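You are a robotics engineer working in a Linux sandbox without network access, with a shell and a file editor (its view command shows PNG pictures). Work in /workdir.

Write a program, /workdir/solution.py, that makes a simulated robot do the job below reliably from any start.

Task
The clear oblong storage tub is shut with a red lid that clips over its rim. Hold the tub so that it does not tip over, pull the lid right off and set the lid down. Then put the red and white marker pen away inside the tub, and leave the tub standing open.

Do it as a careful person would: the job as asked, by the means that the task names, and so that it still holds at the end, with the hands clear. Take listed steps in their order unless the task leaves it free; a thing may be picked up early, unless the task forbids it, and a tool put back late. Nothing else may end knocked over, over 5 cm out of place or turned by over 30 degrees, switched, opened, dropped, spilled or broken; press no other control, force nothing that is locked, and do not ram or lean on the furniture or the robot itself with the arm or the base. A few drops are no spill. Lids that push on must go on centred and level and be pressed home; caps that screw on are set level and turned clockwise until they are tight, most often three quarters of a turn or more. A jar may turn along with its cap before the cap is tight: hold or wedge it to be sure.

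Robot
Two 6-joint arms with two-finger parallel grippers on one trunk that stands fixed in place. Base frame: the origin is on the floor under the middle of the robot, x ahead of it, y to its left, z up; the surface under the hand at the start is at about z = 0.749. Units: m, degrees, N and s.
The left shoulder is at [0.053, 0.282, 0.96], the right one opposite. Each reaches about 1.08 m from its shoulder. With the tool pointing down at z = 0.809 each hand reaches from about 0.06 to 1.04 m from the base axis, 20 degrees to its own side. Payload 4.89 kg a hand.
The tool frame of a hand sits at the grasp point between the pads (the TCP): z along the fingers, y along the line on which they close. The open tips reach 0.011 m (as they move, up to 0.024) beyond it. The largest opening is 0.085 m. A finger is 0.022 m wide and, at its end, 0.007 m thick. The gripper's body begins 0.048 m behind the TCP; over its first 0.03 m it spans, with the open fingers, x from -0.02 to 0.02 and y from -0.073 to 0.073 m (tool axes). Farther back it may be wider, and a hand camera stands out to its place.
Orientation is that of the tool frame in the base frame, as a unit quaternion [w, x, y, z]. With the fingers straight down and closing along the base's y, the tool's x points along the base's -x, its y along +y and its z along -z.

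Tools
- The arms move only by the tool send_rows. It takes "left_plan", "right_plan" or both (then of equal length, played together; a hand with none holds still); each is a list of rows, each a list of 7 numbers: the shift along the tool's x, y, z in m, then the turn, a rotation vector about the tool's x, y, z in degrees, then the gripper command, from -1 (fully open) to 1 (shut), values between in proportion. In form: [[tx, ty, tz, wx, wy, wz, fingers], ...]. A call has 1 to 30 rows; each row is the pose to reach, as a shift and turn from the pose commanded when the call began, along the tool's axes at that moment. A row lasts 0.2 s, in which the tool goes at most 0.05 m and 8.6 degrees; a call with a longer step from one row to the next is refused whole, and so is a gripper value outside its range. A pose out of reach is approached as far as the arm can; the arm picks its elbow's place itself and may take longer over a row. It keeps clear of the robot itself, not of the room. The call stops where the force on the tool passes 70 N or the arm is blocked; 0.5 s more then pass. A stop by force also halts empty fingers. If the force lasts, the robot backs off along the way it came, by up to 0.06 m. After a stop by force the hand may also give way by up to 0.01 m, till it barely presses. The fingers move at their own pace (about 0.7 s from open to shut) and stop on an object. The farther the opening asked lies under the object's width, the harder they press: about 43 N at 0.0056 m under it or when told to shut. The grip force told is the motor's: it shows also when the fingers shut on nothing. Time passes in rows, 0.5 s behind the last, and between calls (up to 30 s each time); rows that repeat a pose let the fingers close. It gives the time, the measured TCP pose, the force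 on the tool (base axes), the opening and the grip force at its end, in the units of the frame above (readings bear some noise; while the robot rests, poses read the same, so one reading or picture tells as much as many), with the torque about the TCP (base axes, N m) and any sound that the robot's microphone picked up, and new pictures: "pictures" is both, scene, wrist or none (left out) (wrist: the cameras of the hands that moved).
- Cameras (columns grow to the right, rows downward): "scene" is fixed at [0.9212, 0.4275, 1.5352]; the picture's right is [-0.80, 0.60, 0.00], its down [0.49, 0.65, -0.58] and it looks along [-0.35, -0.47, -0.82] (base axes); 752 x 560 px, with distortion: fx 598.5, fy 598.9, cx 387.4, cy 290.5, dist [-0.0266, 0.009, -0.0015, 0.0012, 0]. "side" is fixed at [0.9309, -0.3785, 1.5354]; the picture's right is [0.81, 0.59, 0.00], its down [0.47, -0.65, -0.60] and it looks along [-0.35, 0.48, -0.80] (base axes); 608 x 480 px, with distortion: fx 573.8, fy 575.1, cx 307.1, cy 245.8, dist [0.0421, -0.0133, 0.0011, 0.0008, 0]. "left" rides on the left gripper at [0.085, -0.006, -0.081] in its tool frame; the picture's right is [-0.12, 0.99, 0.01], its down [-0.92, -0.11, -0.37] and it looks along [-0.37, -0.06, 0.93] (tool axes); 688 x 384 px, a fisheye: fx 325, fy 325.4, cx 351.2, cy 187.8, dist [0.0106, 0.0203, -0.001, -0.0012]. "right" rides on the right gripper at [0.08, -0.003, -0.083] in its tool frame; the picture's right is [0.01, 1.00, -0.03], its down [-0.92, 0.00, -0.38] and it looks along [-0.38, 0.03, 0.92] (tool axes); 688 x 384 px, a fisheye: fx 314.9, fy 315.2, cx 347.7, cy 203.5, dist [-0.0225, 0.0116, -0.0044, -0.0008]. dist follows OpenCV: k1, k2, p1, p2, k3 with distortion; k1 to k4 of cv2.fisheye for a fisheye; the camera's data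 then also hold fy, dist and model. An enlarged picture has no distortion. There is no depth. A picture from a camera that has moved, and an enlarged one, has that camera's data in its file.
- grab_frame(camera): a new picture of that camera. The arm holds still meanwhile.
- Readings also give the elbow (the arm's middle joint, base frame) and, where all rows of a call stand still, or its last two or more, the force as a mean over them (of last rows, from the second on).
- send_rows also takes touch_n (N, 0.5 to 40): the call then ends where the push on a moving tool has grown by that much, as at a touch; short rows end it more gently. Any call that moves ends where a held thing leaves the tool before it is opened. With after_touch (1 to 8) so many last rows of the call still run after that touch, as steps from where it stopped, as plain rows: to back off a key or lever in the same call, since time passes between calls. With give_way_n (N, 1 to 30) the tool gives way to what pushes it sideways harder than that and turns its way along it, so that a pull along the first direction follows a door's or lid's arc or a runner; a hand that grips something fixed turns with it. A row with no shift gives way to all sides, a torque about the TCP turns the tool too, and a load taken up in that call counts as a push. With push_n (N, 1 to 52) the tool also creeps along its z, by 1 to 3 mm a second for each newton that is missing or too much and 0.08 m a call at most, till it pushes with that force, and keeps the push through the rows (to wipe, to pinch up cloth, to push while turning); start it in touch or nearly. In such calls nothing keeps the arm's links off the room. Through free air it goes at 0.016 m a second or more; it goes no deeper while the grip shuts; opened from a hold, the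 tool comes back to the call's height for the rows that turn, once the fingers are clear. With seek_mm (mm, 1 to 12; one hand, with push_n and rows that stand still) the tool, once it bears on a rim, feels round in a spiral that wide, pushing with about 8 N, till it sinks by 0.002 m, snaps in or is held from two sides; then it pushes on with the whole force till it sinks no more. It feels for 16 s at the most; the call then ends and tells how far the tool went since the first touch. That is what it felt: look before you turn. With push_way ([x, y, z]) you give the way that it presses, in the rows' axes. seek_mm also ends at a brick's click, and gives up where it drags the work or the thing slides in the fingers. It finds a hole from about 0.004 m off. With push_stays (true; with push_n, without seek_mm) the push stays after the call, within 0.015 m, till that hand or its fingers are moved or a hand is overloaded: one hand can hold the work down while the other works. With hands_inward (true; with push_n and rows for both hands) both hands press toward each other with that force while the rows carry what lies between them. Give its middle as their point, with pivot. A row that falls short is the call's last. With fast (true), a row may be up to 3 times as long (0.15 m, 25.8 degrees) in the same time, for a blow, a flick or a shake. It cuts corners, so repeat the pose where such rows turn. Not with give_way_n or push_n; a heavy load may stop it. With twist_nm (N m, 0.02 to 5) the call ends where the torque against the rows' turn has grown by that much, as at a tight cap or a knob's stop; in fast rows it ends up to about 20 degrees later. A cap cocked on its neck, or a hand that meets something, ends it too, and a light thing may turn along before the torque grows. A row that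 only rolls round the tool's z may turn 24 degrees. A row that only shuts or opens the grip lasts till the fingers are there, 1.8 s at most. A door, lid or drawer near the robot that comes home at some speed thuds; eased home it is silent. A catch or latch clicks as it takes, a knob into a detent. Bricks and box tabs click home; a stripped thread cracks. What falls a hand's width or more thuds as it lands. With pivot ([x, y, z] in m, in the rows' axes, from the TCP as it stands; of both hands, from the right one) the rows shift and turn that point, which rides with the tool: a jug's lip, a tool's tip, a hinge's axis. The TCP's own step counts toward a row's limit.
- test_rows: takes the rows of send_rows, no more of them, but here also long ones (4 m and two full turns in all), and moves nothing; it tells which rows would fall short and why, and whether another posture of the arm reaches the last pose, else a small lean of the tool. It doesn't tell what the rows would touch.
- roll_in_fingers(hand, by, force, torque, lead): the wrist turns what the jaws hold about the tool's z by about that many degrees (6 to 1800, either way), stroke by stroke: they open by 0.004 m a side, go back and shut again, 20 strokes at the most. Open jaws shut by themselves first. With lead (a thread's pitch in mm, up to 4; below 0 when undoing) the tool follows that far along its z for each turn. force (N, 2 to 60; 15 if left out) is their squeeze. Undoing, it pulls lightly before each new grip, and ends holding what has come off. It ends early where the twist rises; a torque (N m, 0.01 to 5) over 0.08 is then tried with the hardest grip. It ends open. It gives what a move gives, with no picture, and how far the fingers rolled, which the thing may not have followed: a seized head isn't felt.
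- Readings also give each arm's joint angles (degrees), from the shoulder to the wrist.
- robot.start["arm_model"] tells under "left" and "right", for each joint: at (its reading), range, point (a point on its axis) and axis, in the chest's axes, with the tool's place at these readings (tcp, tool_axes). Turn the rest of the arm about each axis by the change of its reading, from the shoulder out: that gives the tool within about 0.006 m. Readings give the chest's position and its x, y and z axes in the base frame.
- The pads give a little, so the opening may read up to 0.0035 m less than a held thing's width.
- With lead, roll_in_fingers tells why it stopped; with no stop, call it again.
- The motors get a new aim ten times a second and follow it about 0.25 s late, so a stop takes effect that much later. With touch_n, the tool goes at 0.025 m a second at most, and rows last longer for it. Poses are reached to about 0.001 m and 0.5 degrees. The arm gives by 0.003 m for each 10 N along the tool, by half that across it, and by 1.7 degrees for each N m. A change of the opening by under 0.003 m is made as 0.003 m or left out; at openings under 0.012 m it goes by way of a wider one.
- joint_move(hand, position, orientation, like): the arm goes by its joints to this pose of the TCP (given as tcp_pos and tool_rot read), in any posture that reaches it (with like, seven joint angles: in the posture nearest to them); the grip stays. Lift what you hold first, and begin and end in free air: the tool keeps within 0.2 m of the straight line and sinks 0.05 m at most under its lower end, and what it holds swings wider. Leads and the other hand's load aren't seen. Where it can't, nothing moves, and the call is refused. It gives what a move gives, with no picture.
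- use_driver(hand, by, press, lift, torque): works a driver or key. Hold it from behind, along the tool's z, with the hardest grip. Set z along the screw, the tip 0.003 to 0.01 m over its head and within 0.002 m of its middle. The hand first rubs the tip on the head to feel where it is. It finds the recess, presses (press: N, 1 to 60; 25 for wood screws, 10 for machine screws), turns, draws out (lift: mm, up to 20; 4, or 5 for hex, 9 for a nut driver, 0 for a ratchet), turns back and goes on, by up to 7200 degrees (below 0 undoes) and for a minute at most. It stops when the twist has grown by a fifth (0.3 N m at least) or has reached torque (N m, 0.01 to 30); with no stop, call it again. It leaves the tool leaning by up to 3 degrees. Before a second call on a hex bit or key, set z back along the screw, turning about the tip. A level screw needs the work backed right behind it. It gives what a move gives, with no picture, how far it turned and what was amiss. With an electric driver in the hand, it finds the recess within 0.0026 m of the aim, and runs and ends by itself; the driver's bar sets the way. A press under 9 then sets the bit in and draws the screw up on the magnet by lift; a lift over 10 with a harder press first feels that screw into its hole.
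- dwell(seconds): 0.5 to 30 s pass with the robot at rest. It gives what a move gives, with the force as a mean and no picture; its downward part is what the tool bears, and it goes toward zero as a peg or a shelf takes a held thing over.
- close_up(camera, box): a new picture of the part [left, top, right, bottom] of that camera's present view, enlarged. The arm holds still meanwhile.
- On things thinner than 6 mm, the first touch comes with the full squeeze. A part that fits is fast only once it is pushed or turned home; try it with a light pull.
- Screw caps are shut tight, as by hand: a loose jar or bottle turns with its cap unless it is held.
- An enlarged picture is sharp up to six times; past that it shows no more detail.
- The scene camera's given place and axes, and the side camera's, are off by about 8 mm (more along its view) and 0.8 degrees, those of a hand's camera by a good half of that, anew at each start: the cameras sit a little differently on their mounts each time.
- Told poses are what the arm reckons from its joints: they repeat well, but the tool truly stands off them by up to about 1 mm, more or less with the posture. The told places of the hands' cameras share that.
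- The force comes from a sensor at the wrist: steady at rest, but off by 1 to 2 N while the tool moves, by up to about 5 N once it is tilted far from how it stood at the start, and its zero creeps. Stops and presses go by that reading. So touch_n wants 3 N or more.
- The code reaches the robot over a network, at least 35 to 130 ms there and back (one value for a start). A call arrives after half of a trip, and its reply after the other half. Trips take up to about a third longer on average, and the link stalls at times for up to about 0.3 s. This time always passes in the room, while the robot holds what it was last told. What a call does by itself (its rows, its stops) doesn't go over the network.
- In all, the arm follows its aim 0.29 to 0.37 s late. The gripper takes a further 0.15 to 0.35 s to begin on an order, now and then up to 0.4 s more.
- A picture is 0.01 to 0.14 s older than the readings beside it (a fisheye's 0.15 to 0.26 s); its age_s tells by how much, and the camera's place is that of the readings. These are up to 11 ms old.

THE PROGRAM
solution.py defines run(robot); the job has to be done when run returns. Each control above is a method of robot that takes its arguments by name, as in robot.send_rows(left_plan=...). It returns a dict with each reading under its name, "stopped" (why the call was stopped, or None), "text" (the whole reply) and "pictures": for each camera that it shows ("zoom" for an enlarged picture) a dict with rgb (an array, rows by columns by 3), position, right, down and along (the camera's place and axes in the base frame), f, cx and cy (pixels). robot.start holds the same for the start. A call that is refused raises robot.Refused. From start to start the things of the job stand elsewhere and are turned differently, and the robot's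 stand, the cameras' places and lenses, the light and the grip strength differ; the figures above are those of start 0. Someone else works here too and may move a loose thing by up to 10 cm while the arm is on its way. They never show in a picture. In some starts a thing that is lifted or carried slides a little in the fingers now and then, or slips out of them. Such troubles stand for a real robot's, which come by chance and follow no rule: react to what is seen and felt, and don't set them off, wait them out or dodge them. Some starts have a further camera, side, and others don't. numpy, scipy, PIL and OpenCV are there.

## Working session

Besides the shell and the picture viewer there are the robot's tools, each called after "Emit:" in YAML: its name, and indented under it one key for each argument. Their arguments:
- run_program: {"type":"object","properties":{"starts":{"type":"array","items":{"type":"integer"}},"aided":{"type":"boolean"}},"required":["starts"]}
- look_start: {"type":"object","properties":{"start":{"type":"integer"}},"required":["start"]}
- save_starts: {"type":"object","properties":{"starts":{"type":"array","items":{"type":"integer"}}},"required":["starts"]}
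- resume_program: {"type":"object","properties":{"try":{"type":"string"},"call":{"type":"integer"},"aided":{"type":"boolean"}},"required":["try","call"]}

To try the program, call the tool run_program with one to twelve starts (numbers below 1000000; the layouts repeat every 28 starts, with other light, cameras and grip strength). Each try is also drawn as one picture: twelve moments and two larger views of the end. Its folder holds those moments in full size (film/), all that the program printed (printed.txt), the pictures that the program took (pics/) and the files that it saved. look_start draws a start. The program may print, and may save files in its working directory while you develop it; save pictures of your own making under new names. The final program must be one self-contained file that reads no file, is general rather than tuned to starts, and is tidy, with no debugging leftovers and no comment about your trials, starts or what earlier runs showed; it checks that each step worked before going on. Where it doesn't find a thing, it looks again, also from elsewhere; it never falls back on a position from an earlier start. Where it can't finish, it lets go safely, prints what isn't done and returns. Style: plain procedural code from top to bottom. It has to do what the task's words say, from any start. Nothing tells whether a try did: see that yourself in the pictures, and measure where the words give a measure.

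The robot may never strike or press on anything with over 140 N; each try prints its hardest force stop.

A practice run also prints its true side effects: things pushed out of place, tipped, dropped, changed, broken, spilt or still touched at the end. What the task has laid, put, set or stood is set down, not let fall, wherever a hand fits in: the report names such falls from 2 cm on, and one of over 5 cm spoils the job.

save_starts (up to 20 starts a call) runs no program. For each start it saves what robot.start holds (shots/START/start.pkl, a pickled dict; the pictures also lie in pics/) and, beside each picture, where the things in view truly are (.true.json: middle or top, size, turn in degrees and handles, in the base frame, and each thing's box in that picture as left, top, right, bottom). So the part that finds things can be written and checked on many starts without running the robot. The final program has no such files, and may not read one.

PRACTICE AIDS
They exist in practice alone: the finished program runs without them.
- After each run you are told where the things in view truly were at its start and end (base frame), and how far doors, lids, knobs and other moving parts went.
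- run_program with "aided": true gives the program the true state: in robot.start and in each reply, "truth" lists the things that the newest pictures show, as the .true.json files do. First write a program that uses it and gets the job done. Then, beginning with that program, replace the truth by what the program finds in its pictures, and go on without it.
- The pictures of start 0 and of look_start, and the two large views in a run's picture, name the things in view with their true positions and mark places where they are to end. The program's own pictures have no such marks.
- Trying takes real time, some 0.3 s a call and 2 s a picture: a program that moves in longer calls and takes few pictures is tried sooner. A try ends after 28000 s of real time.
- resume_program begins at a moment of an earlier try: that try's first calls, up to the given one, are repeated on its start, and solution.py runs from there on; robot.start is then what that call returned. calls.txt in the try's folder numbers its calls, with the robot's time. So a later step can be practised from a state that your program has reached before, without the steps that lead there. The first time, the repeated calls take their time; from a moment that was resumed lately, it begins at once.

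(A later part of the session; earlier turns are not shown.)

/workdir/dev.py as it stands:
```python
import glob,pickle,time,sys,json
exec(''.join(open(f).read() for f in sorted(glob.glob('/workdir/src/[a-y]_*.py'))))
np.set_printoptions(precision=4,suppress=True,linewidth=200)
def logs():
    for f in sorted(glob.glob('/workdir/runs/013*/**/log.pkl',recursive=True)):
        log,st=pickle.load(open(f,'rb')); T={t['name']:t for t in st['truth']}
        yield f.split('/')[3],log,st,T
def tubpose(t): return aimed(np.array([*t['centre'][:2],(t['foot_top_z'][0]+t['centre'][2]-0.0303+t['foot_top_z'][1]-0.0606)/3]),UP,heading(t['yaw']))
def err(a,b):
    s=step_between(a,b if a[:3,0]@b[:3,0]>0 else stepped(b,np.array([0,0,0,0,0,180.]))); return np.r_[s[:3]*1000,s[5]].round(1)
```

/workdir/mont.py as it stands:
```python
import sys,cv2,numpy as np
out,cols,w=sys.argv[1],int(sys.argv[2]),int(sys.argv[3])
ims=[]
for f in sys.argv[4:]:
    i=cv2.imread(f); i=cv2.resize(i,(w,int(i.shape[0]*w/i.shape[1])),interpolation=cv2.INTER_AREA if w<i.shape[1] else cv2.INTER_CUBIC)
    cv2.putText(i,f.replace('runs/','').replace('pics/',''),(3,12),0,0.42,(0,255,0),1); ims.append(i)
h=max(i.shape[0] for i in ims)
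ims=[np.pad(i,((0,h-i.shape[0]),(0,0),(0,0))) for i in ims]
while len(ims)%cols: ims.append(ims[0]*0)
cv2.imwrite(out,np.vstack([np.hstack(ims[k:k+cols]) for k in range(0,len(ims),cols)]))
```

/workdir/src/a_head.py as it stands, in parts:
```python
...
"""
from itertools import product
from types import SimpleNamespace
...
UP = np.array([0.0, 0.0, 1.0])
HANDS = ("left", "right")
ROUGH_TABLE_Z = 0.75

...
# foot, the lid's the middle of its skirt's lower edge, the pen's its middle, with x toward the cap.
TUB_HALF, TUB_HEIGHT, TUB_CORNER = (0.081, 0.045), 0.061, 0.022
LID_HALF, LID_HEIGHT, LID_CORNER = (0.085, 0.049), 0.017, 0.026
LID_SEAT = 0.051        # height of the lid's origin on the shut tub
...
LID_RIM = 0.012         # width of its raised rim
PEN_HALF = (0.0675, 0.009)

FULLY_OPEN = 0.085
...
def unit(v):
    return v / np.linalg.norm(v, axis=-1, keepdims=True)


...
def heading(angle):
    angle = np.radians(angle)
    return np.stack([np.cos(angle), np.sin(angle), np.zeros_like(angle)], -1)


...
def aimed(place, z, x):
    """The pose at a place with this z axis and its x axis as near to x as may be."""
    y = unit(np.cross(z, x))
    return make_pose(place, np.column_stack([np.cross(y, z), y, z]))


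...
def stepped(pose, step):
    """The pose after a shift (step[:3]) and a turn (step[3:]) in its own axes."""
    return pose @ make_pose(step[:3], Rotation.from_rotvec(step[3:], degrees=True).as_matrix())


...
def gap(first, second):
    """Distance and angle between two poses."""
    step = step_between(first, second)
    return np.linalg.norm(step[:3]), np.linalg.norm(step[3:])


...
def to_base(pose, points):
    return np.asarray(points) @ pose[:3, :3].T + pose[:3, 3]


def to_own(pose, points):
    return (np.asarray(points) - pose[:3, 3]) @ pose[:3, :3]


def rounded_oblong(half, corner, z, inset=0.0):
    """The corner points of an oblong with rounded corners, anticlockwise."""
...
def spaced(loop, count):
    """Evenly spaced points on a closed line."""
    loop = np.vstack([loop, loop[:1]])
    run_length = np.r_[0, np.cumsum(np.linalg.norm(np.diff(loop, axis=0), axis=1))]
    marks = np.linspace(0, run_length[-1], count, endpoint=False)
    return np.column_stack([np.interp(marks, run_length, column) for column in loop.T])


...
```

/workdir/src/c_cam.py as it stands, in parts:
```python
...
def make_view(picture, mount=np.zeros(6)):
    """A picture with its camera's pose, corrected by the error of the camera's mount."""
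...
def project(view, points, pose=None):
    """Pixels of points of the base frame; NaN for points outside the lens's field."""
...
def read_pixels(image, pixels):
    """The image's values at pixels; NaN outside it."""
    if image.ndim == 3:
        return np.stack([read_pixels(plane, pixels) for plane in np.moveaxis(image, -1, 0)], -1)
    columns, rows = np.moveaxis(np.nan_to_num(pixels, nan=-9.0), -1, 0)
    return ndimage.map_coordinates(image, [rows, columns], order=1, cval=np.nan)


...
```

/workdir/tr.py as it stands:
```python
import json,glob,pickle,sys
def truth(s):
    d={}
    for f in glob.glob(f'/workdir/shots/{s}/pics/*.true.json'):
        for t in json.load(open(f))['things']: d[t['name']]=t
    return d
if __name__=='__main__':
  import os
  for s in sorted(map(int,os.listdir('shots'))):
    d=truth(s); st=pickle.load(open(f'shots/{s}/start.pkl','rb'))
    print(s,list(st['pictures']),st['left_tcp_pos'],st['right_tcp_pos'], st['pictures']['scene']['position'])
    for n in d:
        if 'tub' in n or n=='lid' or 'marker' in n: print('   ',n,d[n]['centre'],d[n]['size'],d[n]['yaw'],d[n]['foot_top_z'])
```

View /workdir/m0.png

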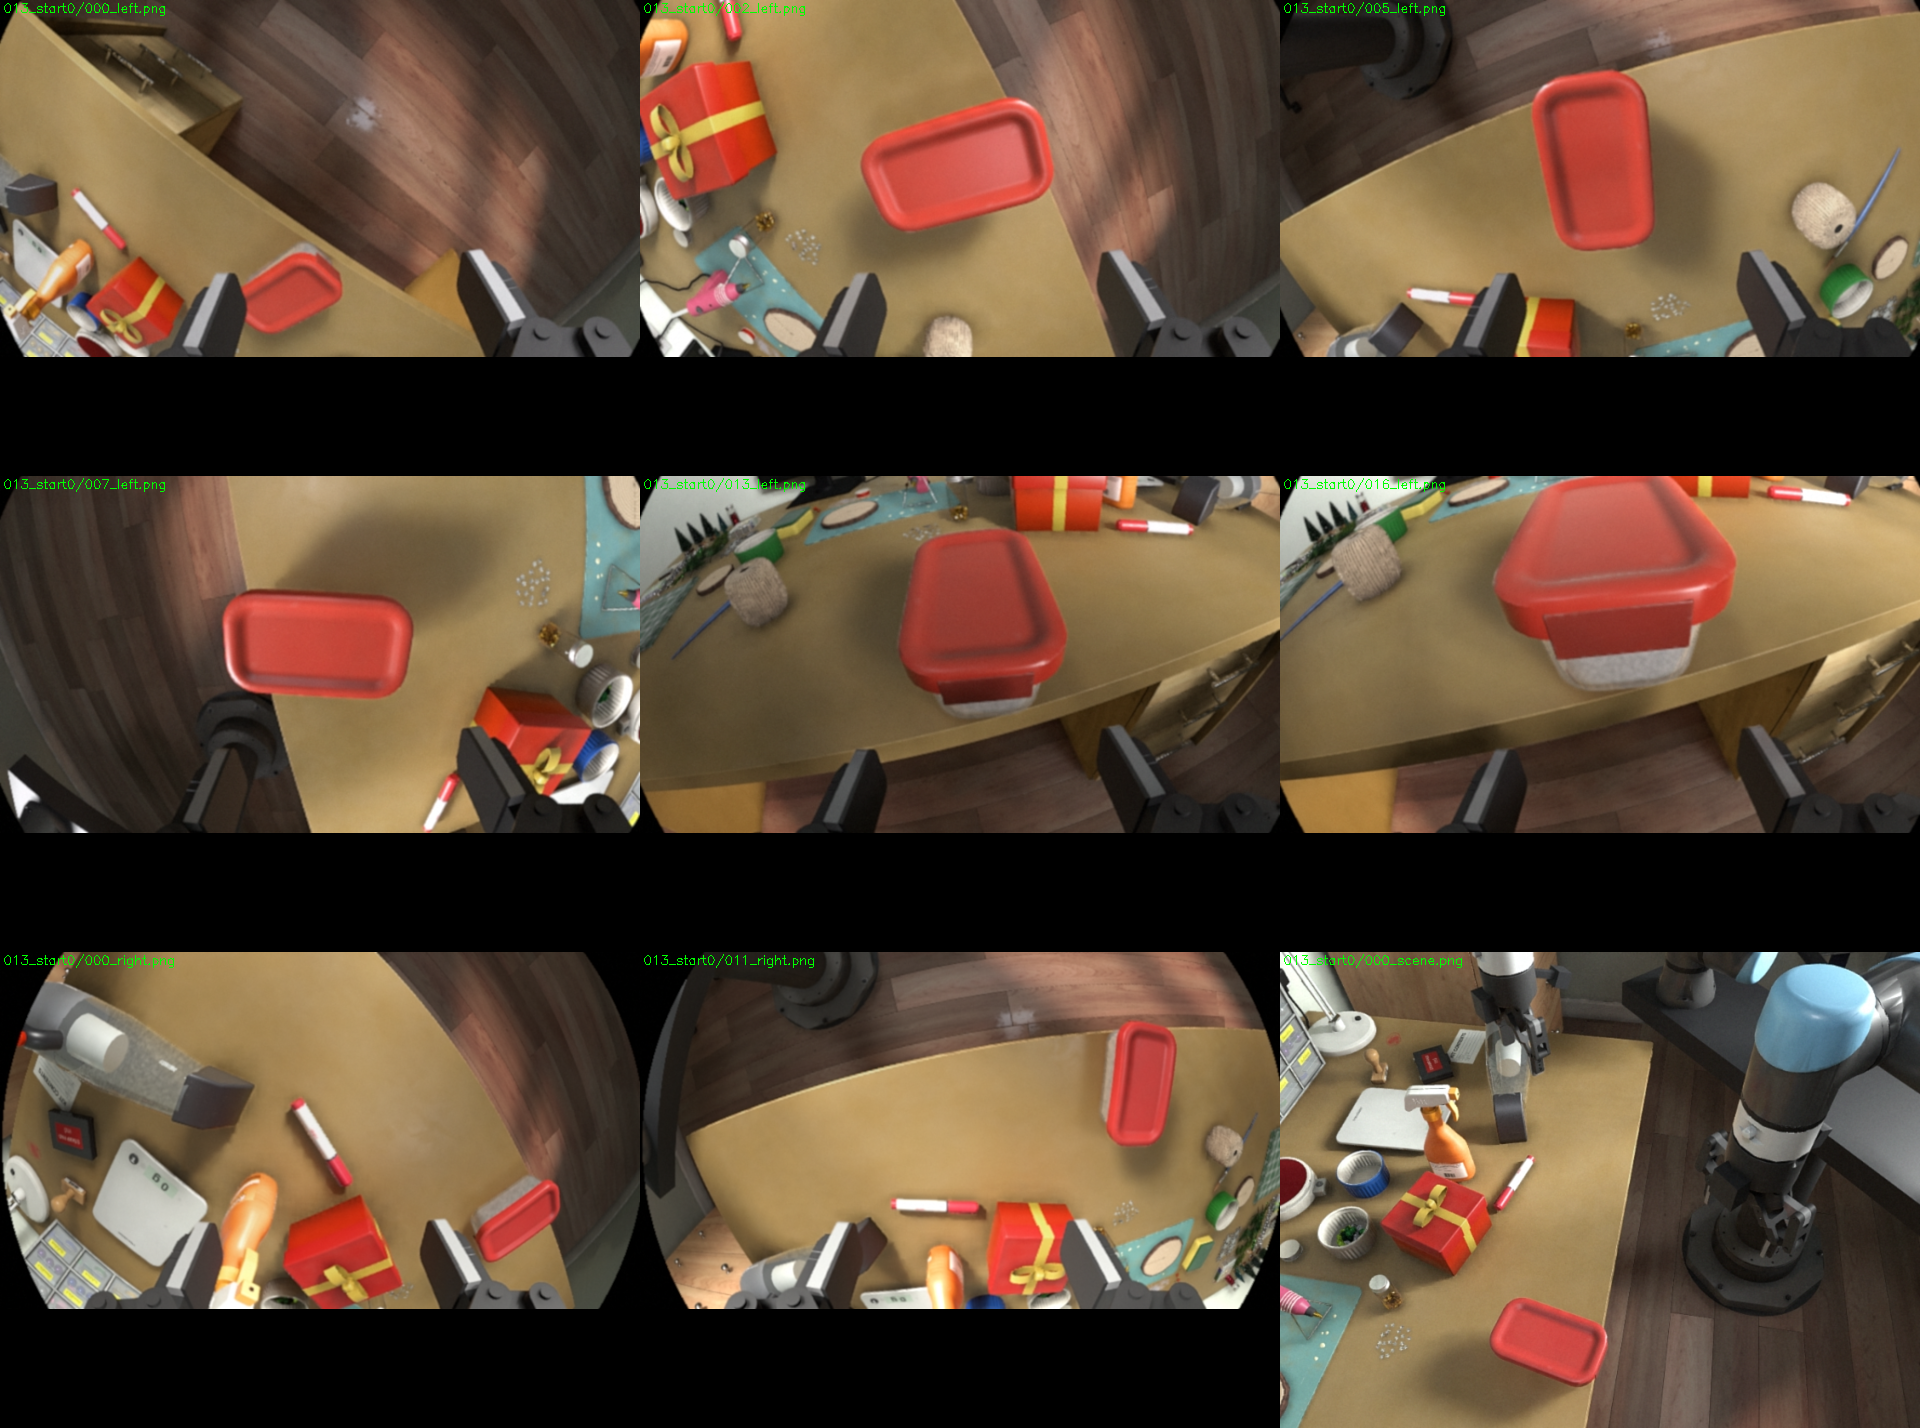

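```bash
cd /workdir && python mont.py m0.png 5 390 $(for s in 0 1 2 3 4 5 6 7 8 9 10 11 12 13; do echo shots/$s/pics/000_scene.png; done) && python mont.py m1.png 3 640 runs/013_start*/pics/01[01]_right.png
```

```text
(no output)
```

View /workdir/m0.png

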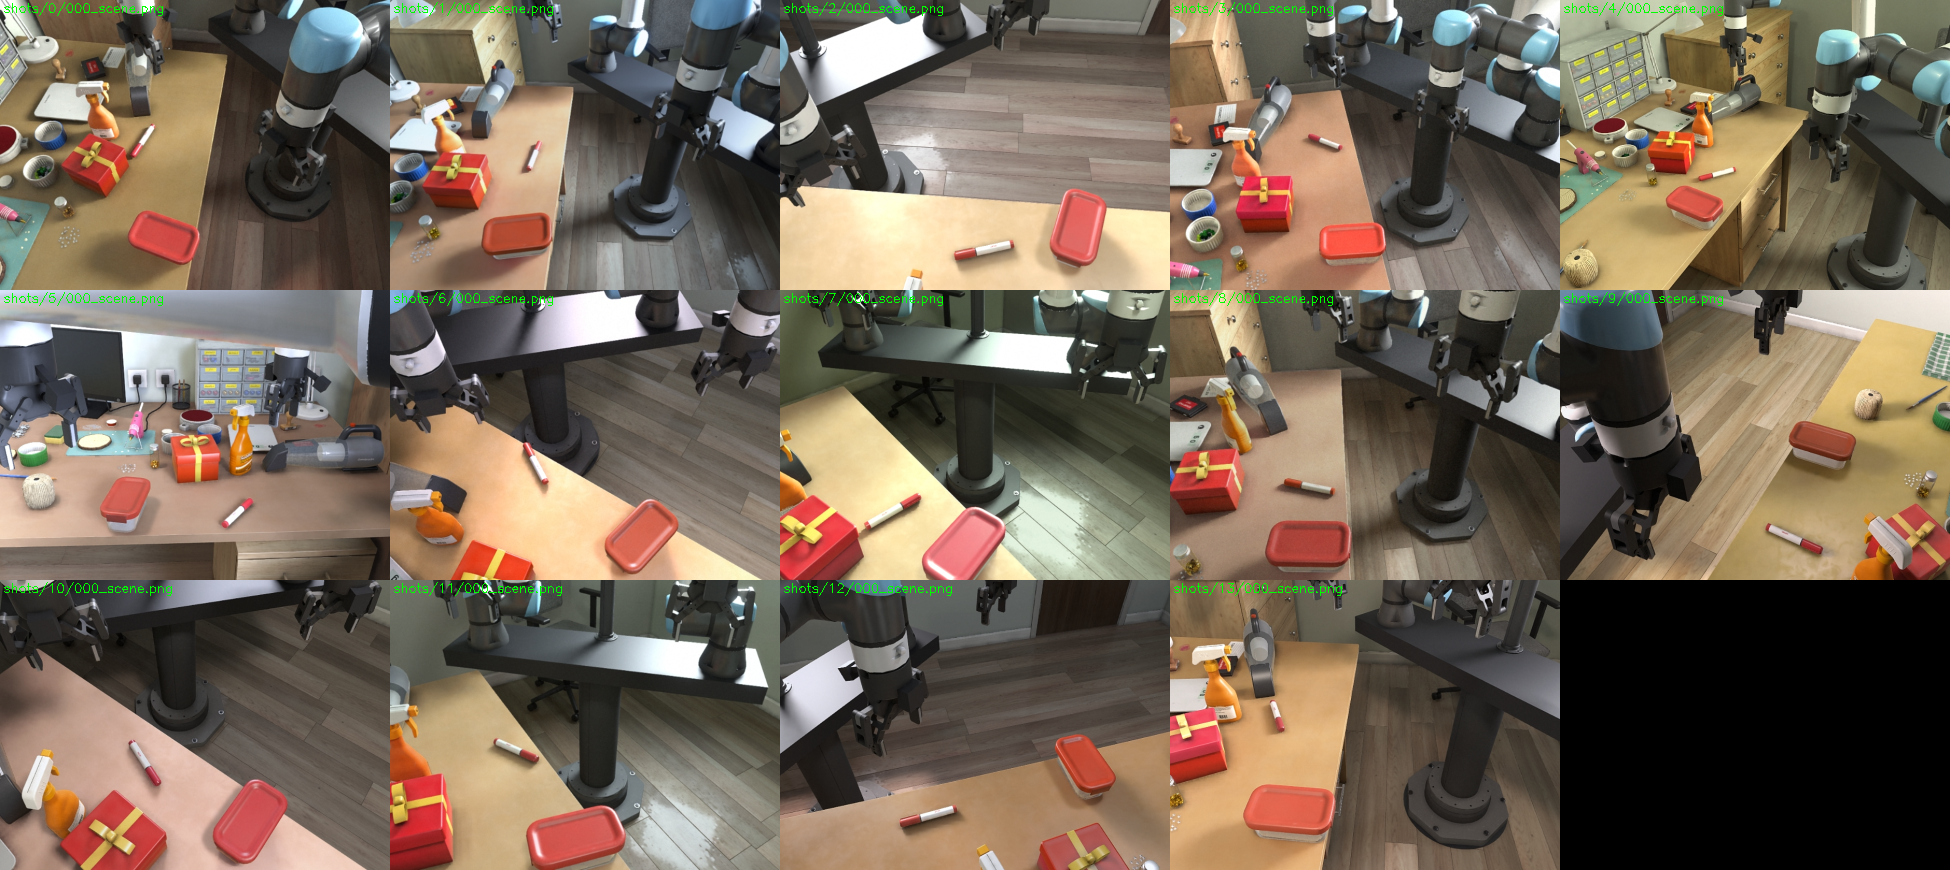

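View /workdir/m1.png

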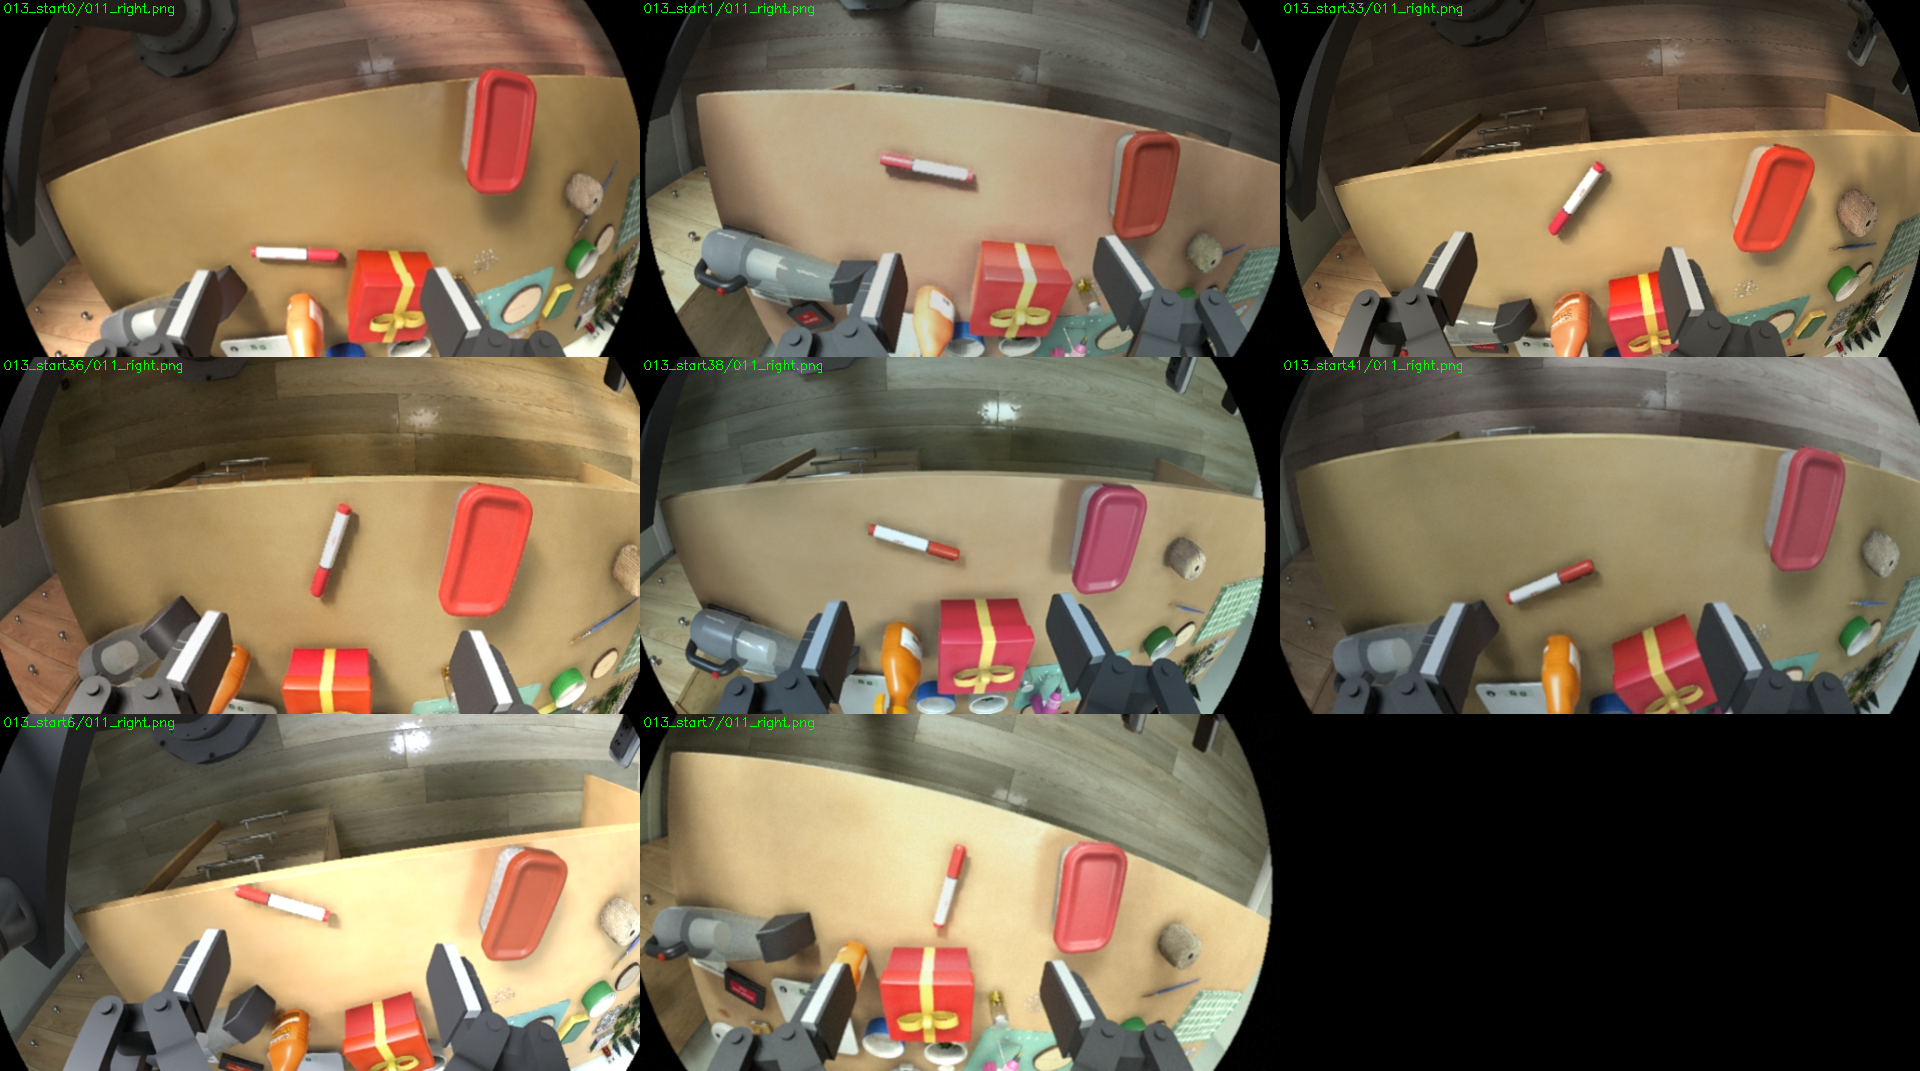

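```bash
cd /workdir && ls runs/009_start3/pics/*.png | tr '\n' ' '; python mont.py m0.png 3 640 $(ls runs/009_start3/pics/*_left.png | tail -9)
```

```text
runs/009_start3/pics/078_scene.png runs/009_start3/pics/083_right.png runs/009_start3/pics/085_right.png runs/009_start3/pics/087_right.png runs/009_start3/pics/094_left.png runs/009_start3/pics/098_left.png runs/009_start3/pics/100_left.png runs/009_start3/pics/102_left.png runs/009_start3/pics/109_left.png runs/009_start3/pics/113_left.png runs/009_start3/pics/114_zoom.png runs/009_start3/pics/118_left.png runs/009_start3/pics/120_left.png 
```

View /workdir/m0.png

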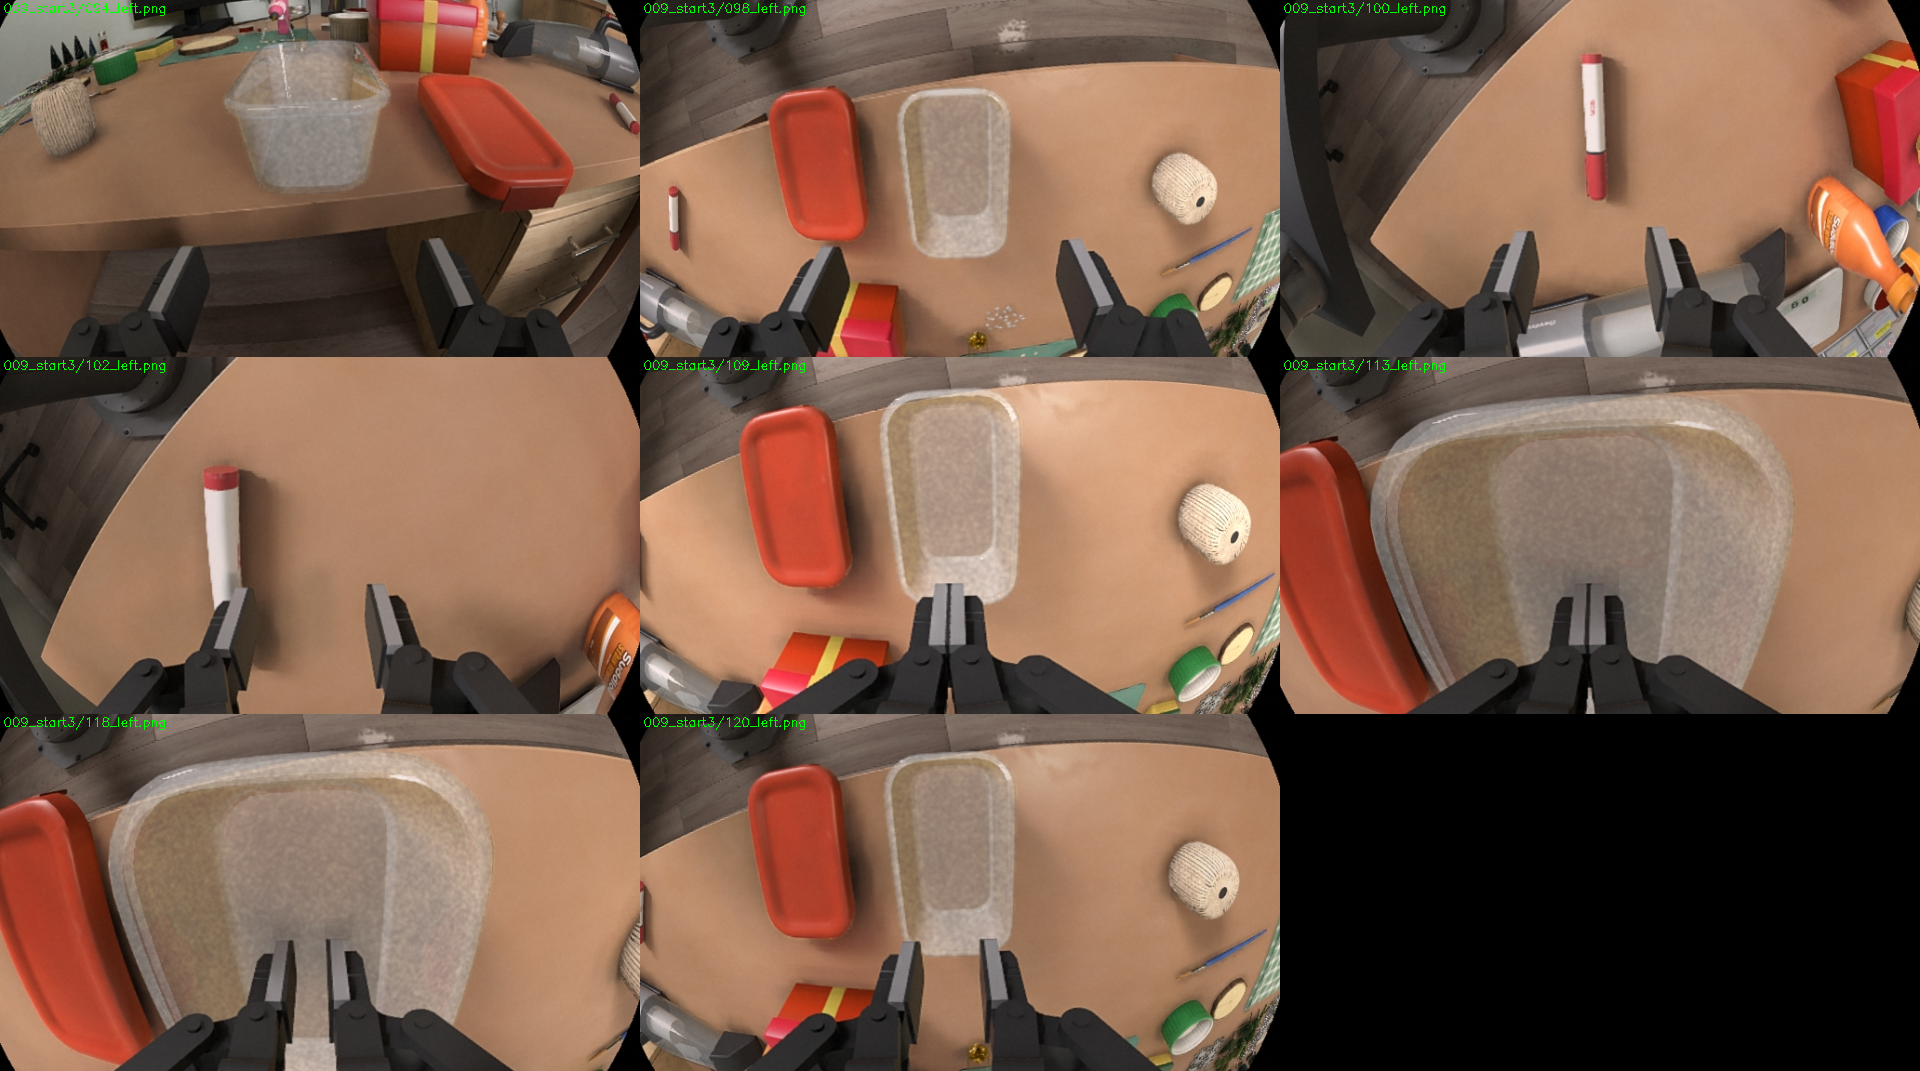

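```bash
cd /workdir && python - <<'E'
s=open('src/a_head.py').read()
s=s.replace("LID_HALF, LID_HEIGHT, LID_CORNER = (0.085, 0.049), 0.017, 0.026","LID_HALF, LID_HEIGHT, LID_CORNER = (0.0843, 0.0484), 0.0165, 0.029")
s=s.replace("TUB_HALF, TUB_HEIGHT, TUB_CORNER = (0.081, 0.045), 0.061, 0.022","TUB_HALF, TUB_HEIGHT, TUB_CORNER = (0.081, 0.045), 0.061, 0.026")
s=s.replace("PEN_HALF = (0.0675, 0.009)\n","PEN_HALF, PEN_RADIUS = (0.0675, 0.009), 0.009\nPEN_BARREL = (-0.0555, 0.0225)      # its white part, along x\n")
open('src/a_head.py','w').write(s)
E
rm src/d_lid.py
cat > src/d_find.py <<'E'
# ---------------------------------------------------------------- finding things

# Points whose hull is each thing's shape, and level rings just outside, just inside and well inside it.
BODIES = {
    "lid": np.vstack([rounded_oblong(LID_HALF, LID_CORNER, z, inset)
                      for z, inset in [(0, 0), (0.0148, 0), (LID_HEIGHT, 0.003)]]),
    "tub": np.vstack([rounded_oblong(TUB_HALF, TUB_CORNER, z, inset)
                      for z, inset in [(0, 0.012), (0.057, 0), (TUB_HEIGHT, 0)]]),
    "pen": np.vstack([np.roll(PEN_RADIUS * heading(np.arange(0, 360, 15)), 1, 1) + [x, 0, 0]
                      for x in (-PEN_HALF[0], PEN_HALF[0])])}
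RINGS = {thing: np.array([spaced(rounded_oblong(half, corner, z, inset), 40) for inset in insets])
         for thing, half, corner, z, insets in [("lid", LID_HALF, LID_CORNER, 0.01, (-0.016, 0.006, 0.024)),
                                                ("tub", TUB_HALF, TUB_CORNER, TUB_HEIGHT, (-0.008, 0.002, 0.004)),
                                                ("pen", PEN_HALF, 0.008, 0, (-0.009, 0.005, 0.007))]}


def is_red(thing, points):
    """Which points of a thing are red; the others are pale."""
    if thing == "pen":
        return (points[:, 0] < PEN_BARREL[0]) | (points[:, 0] > PEN_BARREL[1])
    return np.full(len(points), thing == "lid")


def table_grid(centre, reach):
    """A level square grid of points round a centre."""
    marks = np.arange(-reach, reach, CELL)
    return centre + np.stack([*np.meshgrid(marks, marks, indexing="ij"), np.zeros((len(marks),) * 2)], -1)


def likeness(view, thing, pose):
    """About 1 where the thing's red parts are redder and its pale parts paler than what lies round them."""
    pixels = project(view, to_base(pose, RINGS[thing]))
    red, pale = read_pixels(view.red, pixels), read_pixels(view.pale, pixels)
    redder = np.tanh(np.nan_to_num(red[1:].min(0) - np.maximum(red[0], 0.03)) / 0.07)
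    paler = np.tanh(np.nan_to_num(pale[1:].min(0) - pale[0]) / 0.12)
    wanted = is_red(thing, RINGS[thing][1])
    return min(part.mean() for part in (redder[wanted], paler[~wanted]) if part.size)


def climb(score, pose, steps):
    """Shift and turn a pose by ever smaller steps for as long as its score rises."""
    best = score(pose)
    moves = [sign * row for row in np.diag(steps) if row.any() for sign in (1, -1)]
    for scale in (1, 0.5, 0.25):
        for _ in range(15):
            trials = [stepped(pose, scale * step) for step in moves]
            scores = [score(trial) for trial in trials]
            if max(scores) <= best:
                break
            best, pose = max(scores), trials[np.argmax(scores)]
    return best, pose


def spot(view, thing, centre, reach):
    """The likeness and the rough level pose of what looks most like the thing, near a centre and at its height."""
    size, mark = (0.009, [0.045, 0, 0]) if thing == "pen" else (0.035, RINGS[thing][0, 0] * UP)
    grid = table_grid(centre + mark * UP, reach)
    tone = read_pixels(view.pale if thing == "tub" else view.red, project(view, grid))
    if np.isnan(tone).all():
        return 0.0, None
    tone = np.nan_to_num(tone, nan=np.nanmedian(tone))
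    blobs = ndimage.gaussian_filter(tone, size / CELL) - ndimage.gaussian_filter(tone, 2.5 * size / CELL)
    peaks = (blobs == ndimage.maximum_filter(blobs, 5)) & (blobs > 0.02)
    score = partial(likeness, view, thing)
    guesses = [max((stepped(aimed(place, UP, heading(angle)), -np.r_[mark, 0, 0, 0]) for angle in range(0, 360, 8)),
                   key=score) for place in grid[peaks][np.argsort(-blobs[peaks])][:30]]
    found = [climb(score, guess, [size / 3, size / 3, 0, 0, 0, 6]) for guess in sorted(guesses, key=score)[-4:]]
    return max(found, key=lambda pair: pair[0], default=(0.0, None))


def outline(view, thing, pose, span):
    """Points of a thing's silhouette, their outward normals, and where the picture has that edge."""
    body = BODIES[thing]
    sight = aimed(view.pose[:3, 3], unit(pose[:3, 3] - view.pose[:3, 3]), view.pose[:3, 0])
    rays = to_own(sight, to_base(pose, body))
    points = spaced(body[cv2.convexHull(np.float32(rays[:, :2] / rays[:, 2:]), returnPoints=False)[:, 0]], 120)
    pixels = project(view, to_base(pose, points))
    along = unit(np.roll(pixels, -1, 0) - np.roll(pixels, 1, 0))
    normals = np.column_stack([along[:, 1], -along[:, 0]])
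    offsets = np.arange(-span - 2, span + 2.1, 0.5)
    scan = pixels[:, None] + offsets[:, None] * normals[:, None]
    tone = np.where(is_red(thing, points)[:, None], read_pixels(view.red, scan), read_pixels(view.pale, scan))
    colour = read_pixels(view.colour, scan)
    fall = np.nan_to_num(tone[:, :-8] - tone[:, 8:])
    slope = np.nan_to_num(np.linalg.norm(colour[:, 3:-5] - colour[:, 5:-3], axis=-1))
    offsets = offsets[4:-4]
    weight = slope ** 2 * (np.abs(offsets - offsets[fall.argmax(1), None]) <= 2) + 1e-9
    edges = pixels + normals * (weight @ offsets / weight.sum(1))[:, None]
    on_flap = (thing == "lid") & (np.abs(points[:, 0]) > LID_HALF[0] - 0.01) & (np.abs(points[:, 1]) < 0.028)
    keep = (fall.max(1) > 0.04) & ~on_flap
    return points[keep], normals[keep], edges[keep], np.count_nonzero(~on_flap)


def fit(views, thing, pose, free=(0, 1, 5), mount=None):
    """Fit a thing's silhouette to views, changing the listed parts of its pose.

    With a mount error given, the views are of one hand camera and that error is fitted too.
    Returns the pose, the mount error and the share of the outline that fits in the worst view.
    """
    free = list(free)
    mount_spread = np.array([0.004, 0.004, 0.009, 0.45, 0.45, 0.7])
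    pose_scale = np.array([0.004] * 3 + [1.0] * 3)[free]

    def unpack(values):
        step = np.zeros(6)
        step[free] = values[6:] * pose_scale
        return stepped(pose, step), None if mount is None else values[:6] * mount_spread

    def misses(values):
        trial, error = unpack(values)
        cameras = [view.pose if error is None else stepped(view.told, error) for view in views]
        return [np.nan_to_num(((project(view, to_base(trial, points), camera) - edges) * normals).sum(1), nan=9.0)
                for view, camera, (points, normals, edges, _) in zip(views, cameras, outlines)]

    for span in (24, 12, 5, 3)[thing != "lid":]:
        outlines = [outline(view, thing, pose, span) for view in views]
        first = np.r_[np.zeros(6) if mount is None else mount / mount_spread, np.zeros(len(free))]
        values = least_squares(lambda v: np.r_[np.concatenate(misses(v)), v[:6], 0.01 * v[6:]], first,
                               loss="cauchy", f_scale=span / 4, max_nfev=25).x
        share = min(np.count_nonzero(np.abs(miss) < 1.5) / seen[3] for miss, seen in zip(misses(values), outlines))
        pose, mount = unpack(values)
        if mount is not None:
            for view in views:
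                view.pose = stepped(view.told, mount)
    return pose, mount, share


E
sed -i 's/^from itertools import product/from functools import partial\nfrom itertools import product/; s/^ROUGH_TABLE_Z = 0.75/ROUGH_TABLE_Z = 0.75\nCELL = 0.004            # mesh of the grids laid over the table/' src/a_head.py
cat > t.py <<'E'
from dev import *
from tr import truth
for s in range(14):
    st=pickle.load(open(f'shots/{s}/start.pkl','rb')); T=truth(s); p=T['marker pen']; pp=aimed(np.array(p['centre']),UP,heading(p['yaw']))
    out=[]
    for cam,pic in st['pictures'].items():
        v=make_view(pic); t=time.time(); sc,po=spot(v,'pen',np.array([0.65,0,0.759]),0.85)
        sl,pl=spot(v,'lid',np.array([0.65,0,0.80]),0.85)
        out.append(f"{cam} {sc:.2f} {'' if po is None else round(gap(pp,po)[0]*1000)} L{sl:.2f} {'' if pl is None else round(np.linalg.norm(pl[:2,3]-T['trimmings tub']['centre'][:2])*1000)} ({time.time()-t:.1f}s)")
    print(s,' | '.join(out))
for name,log,st,T in logs():
    for tag,pic,tr,tp in log:
        if tag=='strip':
            p=[t for t in tr if t['name']=='marker pen'][0]; pp=aimed(np.array(p['centre']),UP,heading(p['yaw']))
            v=make_view(pic); sc,po=spot(v,'pen',np.array([0.65,0,p['centre'][2]]),0.6); f,_,sh=fit([v],'pen',po)
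            print(name,round(sc,2),err(pp,po),err(pp,f),round(sh,2))
E
python t.py
```

```text
0 scene 0.71 198 L1.00 5 (0.4s) | right 0.87 1 L1.00 8 (0.3s) | left 0.91 20 L0.94 12 (0.3s) | side 0.64 16 L1.00 15 (0.4s)
1 scene 0.63 198 L0.99 18 (0.4s) | right 0.83 13 L0.57 288 (0.4s) | left 0.66 420 L0.32 208 (0.3s) | side 0.86 10 L0.91 11 (0.3s)
2 scene 0.88 25 L1.00 15 (0.2s) | right 0.90 14 L0.99 8 (0.3s) | left 0.70 9 L1.00 15 (0.2s) | side 0.90 15 L1.00 11 (0.4s)
3 scene 0.84 35 L1.00 27 (0.4s) | right 0.76 9 L0.76 20 (0.3s) | left 0.75 15 L0.99 7 (0.3s) | side 0.86 14 L1.00 12 (0.3s)
4 scene 0.97 9 L1.00 11 (0.4s) | right 0.94 6 L0.94 13 (0.3s) | left 0.89 7 L0.65 14 (0.2s) | side 0.91 6 L1.00 4 (0.3s)
5 scene 0.90 31 L0.99 27 (0.4s) | right 0.83 7 L0.70 36 (0.3s) | left 0.69 9 L1.00 4 (0.3s) | side 0.90 11 L0.79 4 (0.4s)
6 scene 0.85 7 L0.99 8 (0.3s) | right 0.75 284 L0.94 6 (0.3s) | left 0.71 326 L0.52 299 (0.2s) | side 0.85 13 L1.00 15 (0.4s)
7 scene 0.87 14 L0.79 8 (0.4s) | right 0.89 13 L0.54 335 (0.3s) | left 0.91 17 L0.60 293 (0.3s) | side 0.96 13 L0.99 14 (0.4s)
8 scene 0.91 27 L1.00 17 (0.3s) | right 0.77 18 L0.64 343 (0.4s) | left 0.72 394 L0.84 9 (0.3s) | side 0.81 14 L1.00 9 (0.2s)
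9 scene 0.99 16 L0.97 18 (0.3s) | right 0.93 14 L0.96 10 (0.4s) | left 0.98 9 L0.96 7 (0.3s) | side 0.96 12 L0.83 6 (0.3s)
10 scene 0.73 9 L1.00 7 (0.3s) | right 0.79 6 L0.57 33 (0.3s) | left 0.89 9 L0.48 186 (0.3s) | side 0.77 20 L1.00 15 (0.4s)
11 scene 0.87 16 L0.95 13 (0.3s) | right 0.77 7 L0.77 307 (0.3s) | left 0.89 22 L0.53 26 (0.3s) | side 0.74 18 L0.98 23 (0.2s)
12 scene 0.86 15 L0.99 22 (0.2s) | right 0.79 12 L0.55 285 (0.3s) | left 0.62 18 L0.70 12 (0.3s) | side 0.86 10 L0.94 2 (0.3s)
13 scene 0.88 30 L0.99 12 (0.3s) | right 0.70 9 L0.33 321 (0.3s) | left 0.91 8 L0.95 2 (0.4s) | side 0.59 463 L0.97 0 (0.3s)
013_start0 0.85 [-6.  -1.4  0.  -5. ] [-2.6 -3.   0.  -0.5] 0.97
013_start1 0.73 [-6.2  1.   0.   5. ] [-5.  -1.1  0.  -0.9] 0.93
013_start33 0.96 [-3.  -1.7  0.  -4. ] [-1.2 -0.2  0.  -0.5] 0.82
013_start36 0.91 [-2.8  2.2  0.  -3. ] [-1.   3.8  0.  -1.1] 0.94
013_start38 0.8 [-6.8  5.6  0.  -1. ] [-4.5  1.7  0.  -0.5] 0.96
013_start41 0.88 [-7.1 -0.3  0.  -6. ] [-2.7  0.4  0.  -0.5] 0.92
013_start6 0.88 [-9.2 -5.3  0.   1. ] [-4.7 -1.8  0.   0.2] 0.87
013_start7 0.86 [-12.    0.2   0.   -2.5] [-5.5 -0.3  0.  -0.7] 0.92
```

```bash
cd /workdir && cat runs/009_start3/pics/100_left.json; cat >> dev.py <<'E'
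def loadpic(f):
    d=json.load(open(f.replace('.png','.json'))); d={k:(np.array(v) if isinstance(v,list) else v) for k,v in d.items()}
    d['rgb']=cv2.imread(f)[:,:,::-1].copy(); return d
def ortho(v,pose,hx,hy,res=0.0002,z=0):
    xs,ys=np.arange(-hx,hx,res),np.arange(hy,-hy,-res)
    g=np.stack([*np.meshgrid(xs,ys),np.full((len(ys),len(xs)),z)],-1)
    return np.uint8(np.clip(np.nan_to_num(read_pixels(v.colour,project(v,to_base(pose,g)))),0,255))[:,:,::-1].copy()
E
cat > t.py <<'E'
from dev import *
ims=[]
v=make_view(loadpic('runs/009_start3/pics/100_left.png'))
sc,po=spot(v,'pen',np.array([0.55,-0.15,0.766]),0.3); f,_,sh=fit([v],'pen',po); print(sc,sh,f[:3,3])
ims.append(ortho(v,f,0.09,0.02))
for name,log,st,T in logs():
    for tag,pic,tr,tp in log:
        if tag=='strip':
            p=[t for t in tr if t['name']=='marker pen'][0]
            v=make_view(pic); sc,po=spot(v,'pen',np.array([0.65,0,p['centre'][2]]),0.6); f,_,sh=fit([v],'pen',po)
            ims.append(ortho(v,f,0.09,0.014))
im=np.vstack(ims)
for x in (-0.0675,-0.0555,0.0225,0.0675): im[::3,int((x+0.09)/0.0002)]=(255,0,0)
cv2.imwrite('m0.png',im)
E
python t.py
```

```text
{"position": [0.518, -0.0813, 1.0359], "right": [0.9923, 0.1233, -0.0146], "down": [0.1177, -0.8976, 0.4248], "along": [0.0392, -0.4232, -0.9051], "f": 344.6, "cx": 334.1, "cy": 191.7, "fy": 345.0, "dist": [-0.0246, -0.0003, -0.0029, -0.0005], "model": "fisheye", "age_s": 0.157}0.91876936 0.8333333333333334 [ 0.5273 -0.1619  0.766 ]
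```

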